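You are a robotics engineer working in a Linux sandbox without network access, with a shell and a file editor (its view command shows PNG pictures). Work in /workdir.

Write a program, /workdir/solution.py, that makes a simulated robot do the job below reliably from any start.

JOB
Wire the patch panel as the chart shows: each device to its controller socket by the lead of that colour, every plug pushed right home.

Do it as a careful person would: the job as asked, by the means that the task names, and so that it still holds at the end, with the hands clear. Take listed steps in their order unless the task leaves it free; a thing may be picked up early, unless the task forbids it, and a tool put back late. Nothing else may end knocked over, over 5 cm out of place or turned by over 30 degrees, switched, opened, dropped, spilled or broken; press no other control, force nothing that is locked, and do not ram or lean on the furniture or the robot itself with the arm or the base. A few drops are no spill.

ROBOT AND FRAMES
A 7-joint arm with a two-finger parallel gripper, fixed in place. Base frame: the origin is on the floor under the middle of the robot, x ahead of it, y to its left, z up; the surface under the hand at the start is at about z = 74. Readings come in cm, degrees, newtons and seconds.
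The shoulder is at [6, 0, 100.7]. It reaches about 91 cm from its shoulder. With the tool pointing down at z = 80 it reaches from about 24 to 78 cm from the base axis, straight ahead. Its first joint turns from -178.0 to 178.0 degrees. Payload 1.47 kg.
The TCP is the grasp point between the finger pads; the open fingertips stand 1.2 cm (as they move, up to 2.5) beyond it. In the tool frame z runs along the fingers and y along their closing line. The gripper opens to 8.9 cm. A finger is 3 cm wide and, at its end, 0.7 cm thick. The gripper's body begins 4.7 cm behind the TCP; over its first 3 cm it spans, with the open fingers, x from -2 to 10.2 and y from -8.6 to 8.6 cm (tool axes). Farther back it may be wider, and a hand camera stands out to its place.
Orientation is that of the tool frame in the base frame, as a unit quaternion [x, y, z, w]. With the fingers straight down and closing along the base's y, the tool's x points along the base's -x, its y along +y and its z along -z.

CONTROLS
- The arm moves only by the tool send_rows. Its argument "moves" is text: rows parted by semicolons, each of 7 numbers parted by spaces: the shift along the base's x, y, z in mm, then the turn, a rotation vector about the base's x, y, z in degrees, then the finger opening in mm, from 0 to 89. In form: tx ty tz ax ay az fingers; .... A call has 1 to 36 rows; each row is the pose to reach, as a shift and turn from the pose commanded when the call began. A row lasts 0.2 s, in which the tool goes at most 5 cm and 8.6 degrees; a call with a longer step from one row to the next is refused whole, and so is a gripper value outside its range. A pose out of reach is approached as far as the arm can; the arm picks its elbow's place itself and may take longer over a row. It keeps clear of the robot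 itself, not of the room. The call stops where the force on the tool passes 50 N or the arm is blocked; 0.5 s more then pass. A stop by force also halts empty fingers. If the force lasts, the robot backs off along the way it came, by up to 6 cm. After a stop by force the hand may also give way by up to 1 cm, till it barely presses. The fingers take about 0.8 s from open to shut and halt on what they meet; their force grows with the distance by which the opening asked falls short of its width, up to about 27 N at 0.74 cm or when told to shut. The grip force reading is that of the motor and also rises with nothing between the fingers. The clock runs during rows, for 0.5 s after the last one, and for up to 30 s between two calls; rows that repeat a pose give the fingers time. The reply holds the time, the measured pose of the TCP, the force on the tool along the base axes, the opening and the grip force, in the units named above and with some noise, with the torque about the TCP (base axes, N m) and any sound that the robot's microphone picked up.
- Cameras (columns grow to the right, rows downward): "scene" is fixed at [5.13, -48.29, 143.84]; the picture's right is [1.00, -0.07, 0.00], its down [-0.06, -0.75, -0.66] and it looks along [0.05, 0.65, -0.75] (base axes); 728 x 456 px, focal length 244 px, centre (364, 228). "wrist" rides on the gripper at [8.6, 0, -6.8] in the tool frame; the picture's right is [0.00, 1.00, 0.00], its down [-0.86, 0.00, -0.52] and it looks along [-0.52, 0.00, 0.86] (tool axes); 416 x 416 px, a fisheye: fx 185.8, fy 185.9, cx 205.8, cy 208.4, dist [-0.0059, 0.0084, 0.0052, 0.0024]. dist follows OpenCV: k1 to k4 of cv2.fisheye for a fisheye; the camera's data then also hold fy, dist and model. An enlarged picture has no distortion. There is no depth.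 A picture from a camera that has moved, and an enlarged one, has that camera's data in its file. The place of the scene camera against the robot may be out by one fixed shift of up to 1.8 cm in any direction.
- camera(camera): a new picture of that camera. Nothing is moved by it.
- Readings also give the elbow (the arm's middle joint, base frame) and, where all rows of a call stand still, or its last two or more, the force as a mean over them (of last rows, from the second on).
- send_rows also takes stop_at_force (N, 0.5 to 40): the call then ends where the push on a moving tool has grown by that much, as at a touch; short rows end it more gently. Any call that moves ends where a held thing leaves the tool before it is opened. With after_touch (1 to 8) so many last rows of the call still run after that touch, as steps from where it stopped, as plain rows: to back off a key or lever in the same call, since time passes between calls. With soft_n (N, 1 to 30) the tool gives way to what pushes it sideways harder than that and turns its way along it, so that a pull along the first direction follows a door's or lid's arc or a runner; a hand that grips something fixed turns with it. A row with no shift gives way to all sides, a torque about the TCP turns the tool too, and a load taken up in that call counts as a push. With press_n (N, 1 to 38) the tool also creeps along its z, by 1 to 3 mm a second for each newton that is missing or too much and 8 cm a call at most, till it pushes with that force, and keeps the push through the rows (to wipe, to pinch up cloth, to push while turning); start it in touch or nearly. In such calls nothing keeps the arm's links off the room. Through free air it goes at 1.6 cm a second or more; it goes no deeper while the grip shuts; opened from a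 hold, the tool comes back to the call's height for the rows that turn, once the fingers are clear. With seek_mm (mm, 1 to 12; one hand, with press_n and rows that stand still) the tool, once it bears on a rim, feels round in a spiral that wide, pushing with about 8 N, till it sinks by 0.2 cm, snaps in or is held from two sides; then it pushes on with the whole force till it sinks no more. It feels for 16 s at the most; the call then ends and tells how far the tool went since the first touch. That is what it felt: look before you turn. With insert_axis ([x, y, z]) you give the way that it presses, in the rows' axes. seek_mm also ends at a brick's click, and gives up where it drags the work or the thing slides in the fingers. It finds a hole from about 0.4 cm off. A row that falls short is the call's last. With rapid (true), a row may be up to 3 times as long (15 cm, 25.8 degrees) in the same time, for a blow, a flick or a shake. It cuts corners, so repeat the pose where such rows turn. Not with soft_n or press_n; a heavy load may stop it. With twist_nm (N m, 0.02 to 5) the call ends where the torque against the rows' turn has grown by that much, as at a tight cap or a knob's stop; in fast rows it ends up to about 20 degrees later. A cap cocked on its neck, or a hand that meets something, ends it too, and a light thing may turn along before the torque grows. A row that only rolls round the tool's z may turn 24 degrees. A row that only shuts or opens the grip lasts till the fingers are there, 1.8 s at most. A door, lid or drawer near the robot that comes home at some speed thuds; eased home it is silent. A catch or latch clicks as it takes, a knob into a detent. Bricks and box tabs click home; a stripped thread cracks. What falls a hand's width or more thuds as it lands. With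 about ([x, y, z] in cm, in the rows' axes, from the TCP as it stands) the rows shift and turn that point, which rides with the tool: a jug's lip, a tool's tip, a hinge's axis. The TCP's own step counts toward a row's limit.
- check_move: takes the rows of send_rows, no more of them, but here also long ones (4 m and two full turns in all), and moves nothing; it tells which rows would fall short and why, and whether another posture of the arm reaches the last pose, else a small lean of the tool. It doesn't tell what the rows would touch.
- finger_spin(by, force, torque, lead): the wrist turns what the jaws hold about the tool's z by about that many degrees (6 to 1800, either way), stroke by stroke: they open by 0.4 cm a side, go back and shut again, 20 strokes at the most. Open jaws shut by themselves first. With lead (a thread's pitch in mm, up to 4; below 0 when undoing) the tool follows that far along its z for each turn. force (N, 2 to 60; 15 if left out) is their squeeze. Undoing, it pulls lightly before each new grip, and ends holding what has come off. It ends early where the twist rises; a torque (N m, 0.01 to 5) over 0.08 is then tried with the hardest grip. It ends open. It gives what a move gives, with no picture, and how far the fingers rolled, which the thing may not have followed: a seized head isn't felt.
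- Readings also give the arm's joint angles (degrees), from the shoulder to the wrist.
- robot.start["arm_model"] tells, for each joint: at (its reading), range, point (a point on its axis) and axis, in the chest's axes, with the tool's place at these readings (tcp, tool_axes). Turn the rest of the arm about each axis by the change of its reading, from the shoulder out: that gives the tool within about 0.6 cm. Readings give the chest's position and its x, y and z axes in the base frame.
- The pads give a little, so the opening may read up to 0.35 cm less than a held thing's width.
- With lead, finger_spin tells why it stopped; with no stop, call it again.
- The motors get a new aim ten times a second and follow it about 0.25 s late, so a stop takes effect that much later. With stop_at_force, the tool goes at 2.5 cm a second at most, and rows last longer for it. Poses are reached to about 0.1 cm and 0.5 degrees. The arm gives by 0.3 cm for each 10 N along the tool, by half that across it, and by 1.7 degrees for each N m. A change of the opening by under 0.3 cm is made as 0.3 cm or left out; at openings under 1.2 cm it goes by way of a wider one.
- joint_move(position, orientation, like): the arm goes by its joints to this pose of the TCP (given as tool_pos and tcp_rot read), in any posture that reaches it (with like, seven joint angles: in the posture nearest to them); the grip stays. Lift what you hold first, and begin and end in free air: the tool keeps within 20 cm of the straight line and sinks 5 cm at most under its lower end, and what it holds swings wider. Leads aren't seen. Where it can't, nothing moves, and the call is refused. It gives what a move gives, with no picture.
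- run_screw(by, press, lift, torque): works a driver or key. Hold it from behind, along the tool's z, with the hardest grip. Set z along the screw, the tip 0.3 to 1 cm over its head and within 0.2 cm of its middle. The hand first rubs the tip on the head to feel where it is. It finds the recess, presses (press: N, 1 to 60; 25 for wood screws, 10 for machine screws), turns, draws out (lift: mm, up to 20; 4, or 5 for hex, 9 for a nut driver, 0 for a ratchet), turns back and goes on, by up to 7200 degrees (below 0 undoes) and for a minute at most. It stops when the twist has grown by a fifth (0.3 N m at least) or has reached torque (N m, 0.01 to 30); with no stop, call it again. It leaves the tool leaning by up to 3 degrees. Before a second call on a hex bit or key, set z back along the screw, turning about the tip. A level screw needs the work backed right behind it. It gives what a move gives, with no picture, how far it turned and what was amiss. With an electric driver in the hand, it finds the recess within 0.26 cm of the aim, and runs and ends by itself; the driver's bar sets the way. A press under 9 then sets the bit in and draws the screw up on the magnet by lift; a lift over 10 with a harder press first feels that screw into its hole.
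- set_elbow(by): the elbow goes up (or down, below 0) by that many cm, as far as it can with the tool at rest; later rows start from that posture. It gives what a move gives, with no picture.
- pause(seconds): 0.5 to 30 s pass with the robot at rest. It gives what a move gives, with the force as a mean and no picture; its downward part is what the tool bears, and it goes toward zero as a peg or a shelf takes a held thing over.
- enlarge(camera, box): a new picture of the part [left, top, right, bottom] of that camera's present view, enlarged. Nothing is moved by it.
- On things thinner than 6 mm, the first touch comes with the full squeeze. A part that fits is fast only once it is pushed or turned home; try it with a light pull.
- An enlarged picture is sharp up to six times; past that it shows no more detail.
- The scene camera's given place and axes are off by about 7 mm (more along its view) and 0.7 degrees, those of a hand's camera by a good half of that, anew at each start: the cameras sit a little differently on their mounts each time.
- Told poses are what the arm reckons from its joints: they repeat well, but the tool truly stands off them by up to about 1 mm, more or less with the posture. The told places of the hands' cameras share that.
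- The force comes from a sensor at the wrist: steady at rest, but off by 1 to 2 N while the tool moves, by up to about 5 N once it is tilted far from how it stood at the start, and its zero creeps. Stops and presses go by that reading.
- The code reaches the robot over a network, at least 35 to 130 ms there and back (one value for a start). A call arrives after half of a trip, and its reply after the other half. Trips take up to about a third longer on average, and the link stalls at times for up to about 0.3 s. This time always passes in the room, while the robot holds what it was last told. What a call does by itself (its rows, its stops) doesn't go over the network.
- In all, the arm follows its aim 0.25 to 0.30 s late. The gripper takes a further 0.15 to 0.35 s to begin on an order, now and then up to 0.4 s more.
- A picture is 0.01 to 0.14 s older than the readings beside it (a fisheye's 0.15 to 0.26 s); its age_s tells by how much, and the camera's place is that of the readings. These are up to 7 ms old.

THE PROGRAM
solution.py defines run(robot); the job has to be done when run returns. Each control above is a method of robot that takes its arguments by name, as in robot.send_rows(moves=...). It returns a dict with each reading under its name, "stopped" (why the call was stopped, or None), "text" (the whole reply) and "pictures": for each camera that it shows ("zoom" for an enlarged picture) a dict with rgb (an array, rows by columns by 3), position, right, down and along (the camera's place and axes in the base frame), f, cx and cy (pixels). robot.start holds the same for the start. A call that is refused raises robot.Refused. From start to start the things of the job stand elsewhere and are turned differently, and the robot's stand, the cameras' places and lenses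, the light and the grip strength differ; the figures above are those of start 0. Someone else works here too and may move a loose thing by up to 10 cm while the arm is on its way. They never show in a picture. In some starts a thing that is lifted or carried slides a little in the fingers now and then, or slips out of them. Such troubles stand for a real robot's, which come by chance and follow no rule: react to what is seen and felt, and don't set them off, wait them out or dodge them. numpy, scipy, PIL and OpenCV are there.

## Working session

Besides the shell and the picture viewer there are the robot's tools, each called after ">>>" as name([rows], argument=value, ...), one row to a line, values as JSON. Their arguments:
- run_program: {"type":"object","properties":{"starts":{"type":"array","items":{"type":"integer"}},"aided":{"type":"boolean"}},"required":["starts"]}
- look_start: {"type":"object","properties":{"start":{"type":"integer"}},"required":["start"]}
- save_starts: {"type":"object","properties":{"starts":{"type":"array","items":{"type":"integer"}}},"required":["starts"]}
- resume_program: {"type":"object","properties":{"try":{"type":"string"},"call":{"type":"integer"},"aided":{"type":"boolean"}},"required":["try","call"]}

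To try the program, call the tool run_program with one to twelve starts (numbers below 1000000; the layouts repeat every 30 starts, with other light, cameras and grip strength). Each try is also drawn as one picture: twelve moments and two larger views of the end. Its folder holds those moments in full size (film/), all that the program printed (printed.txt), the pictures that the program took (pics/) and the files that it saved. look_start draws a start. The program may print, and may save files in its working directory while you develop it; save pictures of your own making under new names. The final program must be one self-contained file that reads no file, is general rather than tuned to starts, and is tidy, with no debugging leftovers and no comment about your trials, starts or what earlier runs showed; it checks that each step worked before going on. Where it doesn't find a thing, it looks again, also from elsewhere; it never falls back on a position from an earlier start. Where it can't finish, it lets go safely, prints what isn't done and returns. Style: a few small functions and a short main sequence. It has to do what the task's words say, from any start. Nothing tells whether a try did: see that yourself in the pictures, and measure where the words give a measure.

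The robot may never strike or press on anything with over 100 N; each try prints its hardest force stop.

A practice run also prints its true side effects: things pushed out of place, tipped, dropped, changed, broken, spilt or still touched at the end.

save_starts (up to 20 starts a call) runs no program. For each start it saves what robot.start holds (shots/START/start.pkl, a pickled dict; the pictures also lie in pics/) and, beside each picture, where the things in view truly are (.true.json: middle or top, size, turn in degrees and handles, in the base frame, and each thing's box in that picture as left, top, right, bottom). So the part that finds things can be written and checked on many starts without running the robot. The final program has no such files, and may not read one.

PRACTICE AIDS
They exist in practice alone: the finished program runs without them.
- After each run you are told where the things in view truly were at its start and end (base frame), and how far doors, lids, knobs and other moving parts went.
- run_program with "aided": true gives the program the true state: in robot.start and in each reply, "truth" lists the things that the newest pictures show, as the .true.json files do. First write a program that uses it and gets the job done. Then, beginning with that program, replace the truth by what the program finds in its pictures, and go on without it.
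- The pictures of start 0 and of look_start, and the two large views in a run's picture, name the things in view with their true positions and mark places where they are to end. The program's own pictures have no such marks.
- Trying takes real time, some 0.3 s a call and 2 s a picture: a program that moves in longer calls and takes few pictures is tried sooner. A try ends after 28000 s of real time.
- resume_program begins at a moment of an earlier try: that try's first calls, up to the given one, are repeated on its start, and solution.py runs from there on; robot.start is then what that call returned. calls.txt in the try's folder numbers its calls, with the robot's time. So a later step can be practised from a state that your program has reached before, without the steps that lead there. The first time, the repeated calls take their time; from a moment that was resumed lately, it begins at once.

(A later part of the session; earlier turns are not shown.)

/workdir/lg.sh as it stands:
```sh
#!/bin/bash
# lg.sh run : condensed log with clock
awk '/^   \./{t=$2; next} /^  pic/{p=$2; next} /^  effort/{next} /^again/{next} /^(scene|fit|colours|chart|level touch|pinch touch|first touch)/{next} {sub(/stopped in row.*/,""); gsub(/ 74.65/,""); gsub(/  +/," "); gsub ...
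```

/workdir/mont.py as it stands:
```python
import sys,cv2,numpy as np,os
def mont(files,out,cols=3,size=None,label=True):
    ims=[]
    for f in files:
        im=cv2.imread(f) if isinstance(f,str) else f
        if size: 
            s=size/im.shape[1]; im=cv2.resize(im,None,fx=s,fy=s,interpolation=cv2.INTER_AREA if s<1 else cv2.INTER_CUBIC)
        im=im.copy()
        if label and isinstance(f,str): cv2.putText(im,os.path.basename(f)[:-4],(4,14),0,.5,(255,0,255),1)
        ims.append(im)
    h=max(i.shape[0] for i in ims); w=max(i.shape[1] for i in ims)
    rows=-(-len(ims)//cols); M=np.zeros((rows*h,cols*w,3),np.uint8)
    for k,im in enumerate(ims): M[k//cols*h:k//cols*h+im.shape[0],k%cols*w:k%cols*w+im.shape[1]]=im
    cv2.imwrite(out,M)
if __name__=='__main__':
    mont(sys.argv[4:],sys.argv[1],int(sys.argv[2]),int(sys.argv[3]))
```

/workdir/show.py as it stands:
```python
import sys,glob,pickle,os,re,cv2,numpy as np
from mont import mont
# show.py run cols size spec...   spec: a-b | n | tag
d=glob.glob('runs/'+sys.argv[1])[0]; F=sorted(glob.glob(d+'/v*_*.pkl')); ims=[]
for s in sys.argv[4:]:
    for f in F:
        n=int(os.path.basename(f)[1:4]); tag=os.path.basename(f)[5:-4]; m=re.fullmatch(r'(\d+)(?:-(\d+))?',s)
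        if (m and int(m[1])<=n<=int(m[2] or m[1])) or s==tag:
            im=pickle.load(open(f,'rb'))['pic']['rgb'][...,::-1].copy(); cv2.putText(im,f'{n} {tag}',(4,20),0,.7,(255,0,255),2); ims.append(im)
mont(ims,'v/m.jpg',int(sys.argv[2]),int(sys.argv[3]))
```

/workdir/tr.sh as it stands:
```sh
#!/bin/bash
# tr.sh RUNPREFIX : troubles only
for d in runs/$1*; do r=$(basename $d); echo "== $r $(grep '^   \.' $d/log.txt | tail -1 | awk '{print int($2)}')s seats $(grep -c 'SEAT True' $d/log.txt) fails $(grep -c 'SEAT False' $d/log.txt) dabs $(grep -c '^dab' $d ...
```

>>> run_program(starts=[56,57,58,59,35,39,41,49,51,55,32,36], aided=false)

```text
start 56: the program ran to its end; ended at 1862 s after 1135 calls; force stops 0; side effects: none; picture: runs/022_start56/film.png
truly, at the start (base frame, cm): patch lead middle [50.0, 42.3, 74.2]; plug middle [39.3, 37.8, 74.6], turned -57.0 degrees; plug middle [41.4, 34.4, 74.6], turned -57.0 degrees; patch lead middle [73.8, 31.4, 74.2]; plug middle [63.8, 33.8, 74.6], turned -117.0 degrees; plug middle [62.0, 30.2, 74.6], turned -117.0 degrees; patch lead middle [51.4, 17.0, 76.9]; plug middle [41.8, 15.0, 74.6], turned -75.0 degrees; plug middle [42.8, 11.3, 74.6], turned -75.0 degrees; patch lead middle [47.6, -17.3, 74.2]; plug middle [38.9, -10.3, 74.6], turned -78.0 degrees; plug middle [39.7, -14.2, 74.6], turned -78.0 degrees; patch lead middle [48.9, -28.0, 74.2]; plug middle [37.7, -24.5, 74.6], turned -97.0 degrees; plug middle [37.2, -28.5, 74.6], turned -97.0 degrees; patch lead middle [63.2, -38.9, 74.2]
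truly, at the end (base frame, cm): patch lead middle [58.4, -5.8, 81.4]; plug middle [58.8, -2.4, 78.5], turned 63.0 degrees; plug middle [51.8, -12.0, 78.5], turned -29.0 degrees; patch lead middle [61.6, 10.7, 80.5]; plug middle [58.8, 12.0, 78.5], turned -153.0 degrees; plug middle [51.8, 7.2, 78.5], turned -13.0 degrees; patch lead middle [59.5, -5.5, 81.3]; plug middle [58.8, -12.0, 78.5], turned -103.0 degrees; plug middle [51.8, -7.2, 78.5], turned 71.0 degrees; patch lead middle [58.7, 7.5, 80.9]; plug middle [58.8, 2.4, 78.5], turned -14.0 degrees; plug middle [51.8, 12.0, 78.5], turned -157.0 degrees; patch lead middle [56.0, -2.2, 79.6]; plug middle [58.8, -7.2, 78.5], turned -86.0 degrees; plug middle [51.8, -2.4, 78.5], turned 60.0 degrees; patch lead middle [59.2, 0.1, 81.5]
Every lead is plugged in as the chart shows.

start 57: the program ran to its end; ended at 1256 s after 779 calls; force stops 0; side effects: none; picture: runs/022_start57/film.png
truly, at the start (base frame, cm): patch lead middle [49.2, 43.3, 74.2]; plug middle [37.5, 42.5, 74.6], turned -76.0 degrees; plug middle [38.5, 38.6, 74.6], turned -76.0 degrees; patch lead middle [68.5, 40.9, 74.2]; plug middle [56.8, 40.1, 74.6], turned -76.0 degrees; plug middle [57.8, 36.2, 74.6], turned -76.0 degrees; patch lead middle [60.2, 33.9, 74.2]; plug middle [48.6, 31.5, 74.6], turned -60.0 degrees; plug middle [50.6, 28.0, 74.6], turned -60.0 degrees; patch lead middle [48.7, -14.3, 74.2]; plug middle [40.4, -7.6, 74.6], turned -63.0 degrees; plug middle [42.2, -11.2, 74.6], turned -63.0 degrees; patch lead middle [64.0, -24.8, 74.2]; plug middle [52.3, -25.0, 74.6], turned -79.0 degrees; plug middle [53.0, -29.0, 74.6], turned -79.0 degrees; patch lead middle [65.9, -40.0, 74.2]
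truly, at the end (base frame, cm): patch lead middle [59.5, -2.0, 81.1]; plug middle [58.8, 2.6, 78.5], turned 87.0 degrees; plug middle [51.8, -7.0, 78.5], turned -17.0 degrees; patch lead middle [56.8, 17.6, 79.8]; plug middle [58.8, 17.0, 78.5], turned 81.0 degrees; plug middle [51.8, 12.2, 78.5], turned -35.0 degrees; patch lead middle [59.5, 0.5, 83.6]; plug middle [58.8, -7.0, 78.5], turned -49.0 degrees; plug middle [51.8, -2.2, 78.5], turned -37.0 degrees; patch lead middle [58.8, 9.1, 81.1]; plug middle [51.8, 17.0, 78.5], turned -162.0 degrees; plug middle [58.8, 7.4, 78.5], turned -45.0 degrees; patch lead middle [60.0, -2.9, 80.5]; plug middle [51.8, 2.6, 78.5], turned -148.0 degrees; plug middle [58.8, -2.2, 78.5], turned 6.0 degrees; patch lead middle [60.0, 5.2, 81.1]
Every lead is plugged in as the chart shows.

start 58: the program ran to its end; ended at 1254 s after 726 calls; force stops 0; side effects: none; picture: runs/022_start58/film.png
truly, at the start (base frame, cm): patch lead middle [69.7, 40.3, 74.2]; plug middle [59.3, 45.7, 74.6], turned -108.0 degrees; plug middle [58.1, 41.9, 74.6], turned -108.0 degrees; patch lead middle [61.7, 32.6, 74.2]; plug middle [50.2, 34.9, 74.6], turned -91.0 degrees; plug middle [50.1, 30.9, 74.6], turned -91.0 degrees; patch lead middle [58.7, 19.8, 74.2]; plug middle [48.4, 24.0, 74.6], turned -112.0 degrees; plug middle [46.9, 20.3, 74.6], turned -112.0 degrees; patch lead middle [48.6, -17.4, 74.2]; plug middle [38.5, -12.0, 74.6], turned -73.0 degrees; plug middle [39.7, -15.8, 74.6], turned -73.0 degrees; patch lead middle [52.6, -38.4, 74.2]; plug middle [42.3, -33.0, 74.6], turned -108.0 degrees; plug middle [41.0, -36.8, 74.6], turned -108.0 degrees; patch lead middle [72.9, -42.4, 74.2]
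truly, at the end (base frame, cm): patch lead middle [58.6, -6.2, 82.5]; plug middle [58.8, -2.4, 78.5], turned 90.0 degrees; plug middle [51.8, -12.0, 78.5], turned -39.0 degrees; patch lead middle [61.7, 9.9, 80.5]; plug middle [58.8, 12.0, 78.5], turned 179.0 degrees; plug middle [51.8, 7.2, 78.5], turned -34.0 degrees; patch lead middle [50.8, -12.7, 82.2]; plug middle [51.8, -7.2, 78.5], turned 179.0 degrees; plug middle [58.8, -12.0, 78.5], turned 2.0 degrees; patch lead middle [61.5, 7.5, 80.1]; plug middle [51.8, 12.0, 78.5], turned -161.0 degrees; plug middle [58.8, 2.4, 78.5], turned -45.0 degrees; patch lead middle [60.5, -6.4, 80.5]; plug middle [51.8, -2.4, 78.5], turned -159.0 degrees; plug middle [58.8, -7.2, 78.5], turned 1.0 degrees; patch lead middle [59.7, 0.0, 81.3]
Every lead is plugged in as the chart shows.

start 59: the program ran to its end; ended at 1636 s after 995 calls; force stops 0; side effects: none; picture: runs/022_start59/film.png
truly, at the start (base frame, cm): patch lead middle [50.6, 39.8, 74.2]; plug middle [40.0, 35.1, 74.6], turned -56.0 degrees; plug middle [42.2, 31.8, 74.6], turned -56.0 degrees; patch lead middle [68.8, 35.6, 74.2]; plug middle [57.3, 37.5, 74.6], turned -90.0 degrees; plug middle [57.4, 33.5, 74.6], turned -90.0 degrees; patch lead middle [61.6, 19.6, 74.2]; plug middle [51.7, 24.6, 74.6], turned -119.0 degrees; plug middle [49.8, 21.1, 74.6], turned -119.0 degrees; patch lead middle [59.1, -27.3, 74.2]; plug middle [48.1, -22.8, 74.6], turned -103.0 degrees; plug middle [47.8, -26.4, 74.6], turned -102.0 degrees; patch lead middle [56.4, -33.0, 74.2]; plug middle [45.2, -31.3, 74.6], turned -89.0 degrees; plug middle [44.6, -35.1, 74.6], turned -83.0 degrees; patch lead middle [71.6, -36.8, 74.2]
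truly, at the end (base frame, cm): patch lead middle [59.0, -6.1, 82.1]; plug middle [58.8, -2.4, 78.5], turned 101.0 degrees; plug middle [51.8, -12.0, 78.5], turned -28.0 degrees; patch lead middle [56.9, 6.7, 81.8]; plug middle [58.8, 12.0, 78.5], turned 159.0 degrees; plug middle [51.8, 7.2, 78.5], turned 51.0 degrees; patch lead middle [59.8, -4.5, 82.6]; plug middle [58.8, -12.0, 78.5], turned 172.0 degrees; plug middle [51.8, -7.2, 78.5], turned -34.0 degrees; patch lead middle [51.2, 5.1, 80.1]; plug middle [58.8, 2.4, 78.5], turned -64.0 degrees; plug middle [51.8, 12.0, 78.5], turned -159.0 degrees; patch lead middle [60.1, -6.5, 81.1]; plug middle [51.8, -2.4, 78.5], turned -160.0 degrees; plug middle [58.8, -7.2, 78.5], turned 5.0 degrees; patch lead middle [59.5, 1.1, 80.5]
Every lead is plugged in as the chart shows.

start 35: the program ran to its end; ended at 1445 s after 889 calls; force stops 0; side effects: none; picture: runs/022_start35/film.png
truly, at the start (base frame, cm): patch lead middle [58.2, 29.6, 74.2]; plug middle [46.9, 32.1, 74.6], turned -92.0 degrees; plug middle [46.7, 28.1, 74.6], turned -92.0 degrees; patch lead middle [48.2, 16.9, 74.3]; plug middle [36.9, 16.1, 74.6], turned -81.0 degrees; plug middle [37.5, 12.1, 74.6], turned -81.0 degrees; patch lead middle [60.0, 21.1, 74.2]; plug middle [49.2, 16.8, 74.6], turned -58.0 degrees; plug middle [51.3, 13.3, 74.6], turned -58.0 degrees; patch lead middle [49.7, -28.9, 74.2]; plug middle [38.7, -24.8, 74.6], turned -78.0 degrees; plug middle [40.3, -27.5, 74.6], turned -87.0 degrees; patch lead middle [54.5, -42.7, 74.2]; plug middle [43.7, -38.2, 74.6], turned -103.0 degrees; plug middle [42.8, -42.1, 74.6], turned -103.0 degrees; patch lead middle [69.7, -48.0, 74.2]
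truly, at the end (base frame, cm): patch lead middle [57.1, -21.5, 81.2]; plug middle [58.8, -12.4, 78.5], turned 67.0 degrees; plug middle [51.8, -22.0, 78.5], turned -36.0 degrees; patch lead middle [57.6, 3.5, 79.9]; plug middle [58.8, 2.0, 78.5], turned 51.0 degrees; plug middle [51.8, -2.8, 78.5], turned -38.0 degrees; patch lead middle [59.5, -14.8, 81.7]; plug middle [58.8, -22.0, 78.5], turned -65.0 degrees; plug middle [51.8, -17.2, 78.5], turned -37.0 degrees; patch lead middle [55.2, -2.3, 81.0]; plug middle [51.8, 2.0, 78.5], turned -159.0 degrees; plug middle [58.8, -7.5, 78.5], turned 119.0 degrees; patch lead middle [56.2, -19.1, 80.1]; plug middle [51.8, -12.4, 78.5], turned -148.0 degrees; plug middle [58.8, -17.2, 78.5], turned 119.0 degrees; patch lead middle [60.9, -7.4, 81.0]
Every lead is plugged in as the chart shows.

start 39: the program ran to its end; ended at 1323 s after 807 calls; force stops 0; side effects: none; picture: runs/022_start39/film.png
truly, at the start (base frame, cm): patch lead middle [49.2, 38.3, 74.2]; plug middle [37.8, 40.8, 74.6], turned -92.0 degrees; plug middle [37.7, 36.7, 74.6], turned -92.0 degrees; patch lead middle [60.3, 27.8, 74.7]; plug middle [50.8, 34.1, 74.6], turned -116.0 degrees; plug middle [49.0, 30.5, 74.6], turned -116.0 degrees; patch lead middle [71.9, 31.1, 74.2]; plug middle [60.8, 27.5, 74.6], turned -62.0 degrees; plug middle [62.7, 24.0, 74.6], turned -62.0 degrees; patch lead middle [71.8, -18.3, 74.2]; plug middle [60.6, -21.3, 74.6], turned -65.0 degrees; plug middle [62.3, -24.9, 74.6], turned -65.0 degrees; patch lead middle [50.3, -25.5, 74.2]; plug middle [38.6, -25.3, 74.6], turned -81.0 degrees; plug middle [39.2, -29.2, 74.6], turned -81.0 degrees; patch lead middle [70.1, -40.8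, 74.2]
truly, at the end (base frame, cm): patch lead middle [57.9, -6.8, 80.8]; plug middle [58.8, -2.4, 78.5], turned 62.0 degrees; plug middle [51.8, -12.0, 78.5], turned -19.0 degrees; patch lead middle [55.9, 13.1, 80.3]; plug middle [58.8, 12.0, 78.5], turned 64.0 degrees; plug middle [51.8, 7.2, 78.5], turned -18.0 degrees; patch lead middle [51.2, -12.7, 81.1]; plug middle [58.8, -12.0, 78.5], turned -107.0 degrees; plug middle [51.8, -7.2, 78.5], turned -36.0 degrees; patch lead middle [61.5, 7.5, 80.3]; plug middle [51.8, 12.0, 78.5], turned -159.0 degrees; plug middle [58.8, 2.4, 78.5], turned -18.0 degrees; patch lead middle [55.5, -8.9, 80.0]; plug middle [51.8, -2.4, 78.5], turned -156.0 degrees; plug middle [58.8, -7.2, 78.5], turned 116.0 degrees; patch lead middle [58.9, -0.1, 80.6]
Every lead is plugged in as the chart shows.

start 41: the program ran to its end; ended at 62 s after 44 calls; force stops 0; side effects: none; picture: runs/022_start41/film.png
truly, at the start (base frame, cm): patch lead middle [68.8, 46.7, 74.2]; plug middle [59.5, 53.6, 74.6], turned -117.0 degrees; plug middle [57.7, 50.0, 74.6], turned -117.0 degrees; patch lead middle [53.7, 47.1, 74.2]; plug middle [41.9, 46.7, 74.6], turned -56.0 degrees; plug middle [44.1, 43.4, 74.6], turned -56.0 degrees; patch lead middle [55.1, 33.7, 74.2]; plug middle [43.5, 34.6, 74.6], turned -85.0 degrees; plug middle [43.8, 30.6, 74.6], turned -85.0 degrees; patch lead middle [55.6, -9.3, 74.3]; plug middle [43.9, -8.5, 74.6], turned -75.0 degrees; plug middle [44.9, -12.4, 74.6], turned -75.0 degrees; patch lead middle [62.5, -17.0, 74.2]; plug middle [50.9, -18.8, 74.6], turned -71.0 degrees; plug middle [52.2, -22.6, 74.6], turned -71.0 degrees; patch lead middle [51.1, -31.4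, 74.2]
truly, at the end (base frame, cm): patch lead middle [68.8, 46.7, 74.2]; plug middle [59.5, 53.6, 74.6], turned -117.0 degrees; plug middle [57.7, 50.0, 74.6], turned -117.0 degrees; patch lead middle [53.7, 47.1, 74.2]; plug middle [41.9, 46.7, 74.6], turned -56.0 degrees; plug middle [44.1, 43.4, 74.6], turned -56.0 degrees; patch lead middle [55.1, 33.7, 74.2]; plug middle [43.5, 34.6, 74.6], turned -85.0 degrees; plug middle [43.8, 30.6, 74.6], turned -85.0 degrees; patch lead middle [55.6, -9.3, 74.3]; plug middle [43.9, -8.5, 74.6], turned -75.0 degrees; plug middle [44.9, -12.4, 74.6], turned -75.0 degrees; patch lead middle [62.5, -17.0, 74.2]; plug middle [50.9, -18.8, 74.6], turned -71.0 degrees; plug middle [52.2, -22.6, 74.6], turned -71.0 degrees; patch lead middle [51.1, -31.4, 74.2]
Stopped: the chart could not be read. Leads not wired: ['red', 'green', 'blue', 'yellow', 'white', 'black']

start 49: the program ran to its end; ended at 1379 s after 866 calls; force stops 0; side effects: none; picture: runs/022_start49/film.png
truly, at the start (base frame, cm): patch lead middle [49.5, 46.7, 74.2]; plug middle [37.8, 47.5, 74.6], turned -84.0 degrees; plug middle [38.3, 43.6, 74.6], turned -84.0 degrees; patch lead middle [51.3, 32.3, 74.2]; plug middle [39.8, 33.8, 74.6], turned -88.0 degrees; plug middle [39.9, 29.8, 74.6], turned -88.0 degrees; patch lead middle [45.9, 14.5, 75.8]; plug middle [42.1, 25.1, 74.6], turned -122.0 degrees; plug middle [40.0, 21.8, 74.6], turned -122.0 degrees; patch lead middle [58.3, -14.7, 74.2]; plug middle [49.1, -8.8, 74.6], turned -126.0 degrees; plug middle [46.7, -12.1, 74.6], turned -126.0 degrees; patch lead middle [69.7, -20.8, 74.2]; plug middle [58.3, -18.1, 74.6], turned -93.0 degrees; plug middle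 [58.1, -22.1, 74.6], turned -93.0 degrees; patch lead middle [68.5, -30.3, 74.2]
truly, at the end (base frame, cm): patch lead middle [58.2, 4.6, 81.2]; plug middle [58.8, 7.6, 78.5], turned 81.0 degrees; plug middle [51.8, -2.0, 78.5], turned -28.0 degrees; patch lead middle [56.7, 23.5, 79.5]; plug middle [58.8, 22.0, 78.5], turned 74.0 degrees; plug middle [51.8, 17.2, 78.5], turned -29.0 degrees; patch lead middle [55.0, 5.5, 80.0]; plug middle [58.8, -2.0, 78.5], turned 167.0 degrees; plug middle [51.8, 2.8, 78.5], turned -56.0 degrees; patch lead middle [56.1, 21.7, 81.2]; plug middle [58.8, 12.4, 78.5], turned -69.0 degrees; plug middle [51.8, 22.0, 78.5], turned -139.0 degrees; patch lead middle [57.6, 9.6, 79.7]; plug middle [51.8, 7.6, 78.5], turned -160.0 degrees; plug middle [58.8, 2.8, 78.5], turned 84.0 degrees; patch lead middle [58.1, 10.9, 80.5]
Every lead is plugged in as the chart shows.

start 51: the program ran to its end; ended at 1436 s after 845 calls; force stops 0; side effects: none; picture: runs/022_start51/film.png
truly, at the start (base frame, cm): patch lead middle [75.1, 37.2, 74.2]; plug middle [63.5, 37.6, 74.6], turned -82.0 degrees; plug middle [64.0, 33.6, 74.6], turned -82.0 degrees; patch lead middle [61.9, 37.0, 74.3]; plug middle [51.2, 40.4, 74.6], turned -107.0 degrees; plug middle [50.0, 36.6, 74.6], turned -107.0 degrees; patch lead middle [57.2, 25.6, 74.2]; plug middle [47.5, 29.7, 74.6], turned -122.0 degrees; plug middle [45.4, 26.3, 74.6], turned -122.0 degrees; patch lead middle [74.5, -24.1, 74.2]; plug middle [65.6, -16.5, 74.6], turned -121.0 degrees; plug middle [63.6, -19.9, 74.6], turned -121.0 degrees; patch lead middle [75.4, -35.0, 74.2]; plug middle [66.4, -27.5, 74.6], turned -120.0 degrees; plug middle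 [64.4, -31.0, 74.6], turned -120.0 degrees; patch lead middle [62.6, -22.4, 74.6]
truly, at the end (base frame, cm): patch lead middle [59.9, -5.6, 81.6]; plug middle [63.8, 2.6, 78.5], turned 98.0 degrees; plug middle [56.8, -7.0, 78.5], turned -36.0 degrees; patch lead middle [64.6, 18.1, 79.4]; plug middle [63.8, 17.0, 78.5], turned 176.0 degrees; plug middle [56.8, 12.2, 78.5], turned -39.0 degrees; patch lead middle [65.2, -0.3, 81.0]; plug middle [63.8, -7.0, 78.5], turned -145.0 degrees; plug middle [56.8, -2.2, 78.5], turned -17.0 degrees; patch lead middle [57.8, 8.6, 82.6]; plug middle [63.8, 7.4, 78.5], turned -118.0 degrees; plug middle [56.8, 17.0, 78.5], turned -163.0 degrees; patch lead middle [66.5, 1.7, 80.2]; plug middle [56.8, 2.6, 78.5], turned -142.0 degrees; plug middle [63.8, -2.2, 78.5], turned 6.0 degrees; patch lead middle [63.5, 4.2, 82.6]
Every lead is plugged in as the chart shows.

start 55: the program ran to its end; ended at 1258 s after 786 calls; force stops 0; side effects: none; picture: runs/022_start55/film.png
truly, at the start (base frame, cm): patch lead middle [56.1, 36.7, 74.2]; plug middle [46.9, 43.8, 74.6], turned -118.0 degrees; plug middle [45.0, 40.3, 74.6], turned -118.0 degrees; patch lead middle [70.7, 31.8, 74.3]; plug middle [59.6, 34.7, 74.6], turned -101.0 degrees; plug middle [58.9, 30.8, 74.6], turned -101.0 degrees; patch lead middle [58.3, 24.7, 74.2]; plug middle [46.8, 26.9, 74.6], turned -91.0 degrees; plug middle [46.8, 22.9, 74.6], turned -91.0 degrees; patch lead middle [54.2, -22.4, 74.2]; plug middle [42.9, -19.4, 74.6], turned -95.0 degrees; plug middle [42.6, -23.4, 74.6], turned -95.0 degrees; patch lead middle [73.0, -34.4, 74.2]; plug middle [62.5, -29.3, 74.6], turned -106.0 degrees; plug middle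 [61.4, -33.2, 74.6], turned -106.0 degrees; patch lead middle [48.6, -39.3, 74.2]
truly, at the end (base frame, cm): patch lead middle [54.1, -9.9, 81.5]; plug middle [58.8, -2.4, 78.5], turned 65.0 degrees; plug middle [51.8, -12.0, 78.5], turned -32.0 degrees; patch lead middle [55.7, 3.8, 82.3]; plug middle [51.8, 7.2, 78.5], turned 4.0 degrees; plug middle [58.8, 12.0, 78.5], turned -61.0 degrees; patch lead middle [58.4, -4.5, 81.4]; plug middle [58.8, -11.9, 78.5], turned 171.0 degrees; plug middle [51.8, -7.2, 78.5], turned -38.0 degrees; patch lead middle [57.8, 6.8, 79.6]; plug middle [51.8, 12.0, 78.5], turned -140.0 degrees; plug middle [58.8, 2.4, 78.5], turned 82.0 degrees; patch lead middle [54.4, -1.8, 80.5]; plug middle [51.8, -2.4, 78.5], turned -114.0 degrees; plug middle [58.8, -7.2, 78.5], turned 150.0 degrees; patch lead middle [59.0, 0.0, 80.1]
Every lead is plugged in as the chart shows.

start 32: the program ran to its end; ended at 2531 s after 1597 calls; force stops 2, the hardest at 61 N; side effects: none; picture: runs/022_start32/film.png
truly, at the start (base frame, cm): patch lead middle [50.5, 43.6, 74.2]; plug middle [39.6, 41.5, 74.6], turned -80.0 degrees; plug middle [40.3, 37.6, 74.6], turned -80.0 degrees; patch lead middle [69.5, 40.9, 74.2]; plug middle [58.2, 43.8, 74.6], turned -94.0 degrees; plug middle [57.9, 39.8, 74.6], turned -94.0 degrees; patch lead middle [58.5, 31.5, 74.2]; plug middle [47.0, 30.8, 74.6], turned -81.0 degrees; plug middle [47.7, 26.9, 74.6], turned -81.0 degrees; patch lead middle [62.4, -14.0, 74.2]; plug middle [51.1, -11.3, 74.6], turned -93.0 degrees; plug middle [50.8, -15.3, 74.6], turned -93.0 degrees; patch lead middle [51.0, -24.6, 74.4]; plug middle [40.7, -19.0, 74.6], turned -110.0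 degrees; plug middle [39.4, -22.8, 74.6], turned -107.0 degrees; patch lead middle [55.2, -24.3, 74.6]
truly, at the end (base frame, cm): patch lead middle [54.9, -0.7, 82.2]; plug middle [51.8, -2.0, 78.5], turned -62.0 degrees; plug middle [58.8, 7.6, 78.5], turned -24.0 degrees; patch lead middle [56.3, 23.2, 79.9]; plug middle [58.8, 22.0, 78.5], turned 63.0 degrees; plug middle [51.8, 17.2, 78.5], turned -37.0 degrees; patch lead middle [53.9, -1.7, 80.9]; plug middle [58.8, -2.0, 78.5], turned 5.0 degrees; plug middle [51.8, 2.8, 78.5], turned -19.0 degrees; patch lead middle [53.8, 14.7, 80.4]; plug middle [51.8, 22.0, 78.5], turned -144.0 degrees; plug middle [58.8, 12.4, 78.5], turned 73.0 degrees; patch lead middle [53.1, 0.7, 79.2]; plug middle [51.8, 7.6, 78.5], turned -177.0 degrees; plug middle [56.9, 3.4, 78.1], turned 57.0 degrees; patch lead middle [58.4, 10.6, 80.6]
Every lead is plugged in as the chart shows.

start 36: the program ran to its end; ended at 1564 s after 988 calls; force stops 0; side effects: none; picture: runs/022_start36/film.png
truly, at the start (base frame, cm): patch lead middle [49.2, 40.9, 74.2]; plug middle [40.7, 49.0, 74.6], turned -124.0 degrees; plug middle [38.5, 45.7, 74.6], turned -124.0 degrees; patch lead middle [45.7, 23.7, 76.5]; plug middle [37.8, 31.4, 74.6], turned -125.0 degrees; plug middle [35.5, 28.1, 74.6], turned -125.0 degrees; patch lead middle [65.9, 38.1, 74.2]; plug middle [54.3, 37.1, 74.7], turned -76.0 degrees; plug middle [55.3, 33.3, 74.6], turned -75.0 degrees; patch lead middle [51.9, -13.1, 74.2]; plug middle [40.8, -9.6, 74.6], turned -98.0 degrees; plug middle [40.2, -13.6, 74.6], turned -98.0 degrees; patch lead middle [60.6, -17.7, 74.2]; plug middle [49.0, -19.6, 74.6], turned -71.0 degrees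; plug middle [50.4, -23.3, 74.6], turned -70.0 degrees; patch lead middle [54.0, -41.2, 74.2]
truly, at the end (base frame, cm): patch lead middle [58.8, 5.2, 81.7]; plug middle [58.8, 7.6, 78.5], turned 96.0 degrees; plug middle [51.8, -2.0, 78.5], turned -28.0 degrees; patch lead middle [53.3, 18.9, 80.7]; plug middle [58.8, 22.0, 78.5], turned 122.0 degrees; plug middle [51.8, 17.2, 78.5], turned -56.0 degrees; patch lead middle [58.9, 5.7, 81.7]; plug middle [58.8, -2.0, 78.5], turned -158.0 degrees; plug middle [51.8, 2.8, 78.5], turned -36.0 degrees; patch lead middle [55.4, 20.6, 80.2]; plug middle [51.8, 22.0, 78.5], turned -144.0 degrees; plug middle [58.8, 12.4, 78.5], turned 116.0 degrees; patch lead middle [60.8, 3.9, 80.9]; plug middle [51.8, 7.6, 78.5], turned -143.0 degrees; plug middle [58.8, 2.8, 78.5], turned 5.0 degrees; patch lead middle [59.7, 10.1, 84.7]
Every lead is plugged in as the chart shows.
```

```bash
cd /workdir; grep -vE '^   \.' runs/022_start41/log.txt | cut -c1-200; python show.py 022_start41 4 400 cal chart; ./tr.sh 022_start32
```

```text
  pic 1 find [76, 45, 335, 303]
  pic 2 cal [123, 46, 285, 207]
  pic 3 cal [63, 45, 246, 228]
  pic 4 cal [162, 45, 345, 228]
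  pic 5 cal [118, 107, 283, 272]
  pic 6 cal [98, 121, 278, 301]
fit [10, 10, 10, 10, 10] 0.32 [51.7  14.9  77.41 -0.04 -0.16 -0.25  1.24 -0.43  0.17 -0.26]
colours [-0.02 -0.05] [ 0.04 -0.2 ]
  pic 7 chart [62, 45, 345, 327]
  pic 8 chart [188, 50, 367, 229]
  pic 9 chart [190, 53, 364, 227]
chart [array([2, 3, 1, 0, 4, 5]), array([1, 2, 3, 4, 5, 0]), array([0, 5, 3, 1, 2, 4])] [0.34938496351242065, 0.17441000044345856, 0.7189710460765203] [0.07378584146499634, 0.018983304500579834, 0.438
chart at (array([77.63, -2.93, 74.  ]), -1.7936674724822907) {}
  pic 10 chart [63, 45, 346, 328]
  pic 11 chart [205, 61, 371, 227]
  pic 12 chart [210, 64, 371, 225]
chart [array([2, 3, 1, 0, 4, 5]), array([1, 2, 3, 4, 5, 0]), array([0, 5, 3, 1, 2, 4])] [0.3436806797981262, 0.16556508839130402, 0.7079442819292522] [0.06858086585998535, 0.021971434354782104, 0.4320
chart at (array([77.47, -2.99, 74.  ]), -1.8977050702742417) {}
  pic 13 chart [62, 45, 345, 328]
  pic 14 chart [142, 45, 331, 234]
  pic 15 chart [144, 45, 329, 230]
chart [array([2, 3, 1, 0, 4, 5]), array([1, 2, 3, 4, 5, 0]), array([0, 5, 3, 1, 2, 4])] [0.3289751708507538, 0.15939095616340637, 0.7008414303926903] [0.07720834016799927, 0.027195334434509277, 0.4375
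chart at (array([77.28, -2.6 , 74.  ]), -1.7122889720965304) {}
  pic 16 end [70, 45, 283, 258]
  pic 17 end [124, 44, 337, 257]
== 022_start32 2530s seats 17 fails 0 dabs 37 wipes 0 lays 29 Every lead is plugged in as the chart shows.
<white (1,5) 724 p75 STUCK the white lead is not where it was
<white (1,5) 736 p78 STUCK the white lead is not where it was
<white (1,5) 747 p81 STUCK the white lead is not where it was
<white (1,5) 765 p84 UNPLUG (0, 4) [0.01 0.02 0.12] 1.28
<white (1,5) 793 p84 STUCK the white lead has to be begun again
<black (0,2) 1199 p120 STUCK the fingers found no room beside the black lead
<black (0,2) 1255 p130 STUCK the fingers found no room beside the black lead
<black (0,2) 1313 p140 STUCK the black lead did not stay in the hand
<black (0,2) 1381 p146 STUCK the fingers found no room beside the black lead
<black (0,2) 1431 p156 STUCK the fingers found no room beside the black lead
<black (0,2) 1484 p166 STUCK the fingers found no room beside the black lead
<black (0,2) 1522 p172 STUCK the fingers did not get the black lead alone
<black (0,2) 1573 p182 STUCK the fingers found no room beside the black lead
<black (0,2) 1622 p192 STUCK the fingers found no room beside the black lead
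<black (0,2) 1731 p208 STUCK the fingers found no room beside the black lead
<black (1,1) 1979 p233 UNPLUG (1, 4) [ 0.01 0.05 -0.04] 1.28
<black (1,1) 2008 p233 STUCK the blue lead has to be begun again
<blue (1,4) 2159 p251 STUCK the blue plug would not lie well
<blue (1,4) 2229 p260 STUCK the blue plug would not lie well
<blue (1,4) 2316 p268 SNAG 0 [ 0.17 -0.32 -2.99]
<blue (1,4) 2317 p268 SNAG 0 [ 0.17 -0.35 -2.92]
<blue (1,4) 2318 p268 SNAG 2.5 [ 0.25 -0.51 -2.73]
<blue (1,4) 2319 p268 SNAG 5 [ 0.43 -0.67 -2.7 ]
<blue (1,4) 2320 p268 SNAG -3 [-0.09 -0.18 -2.46]
```

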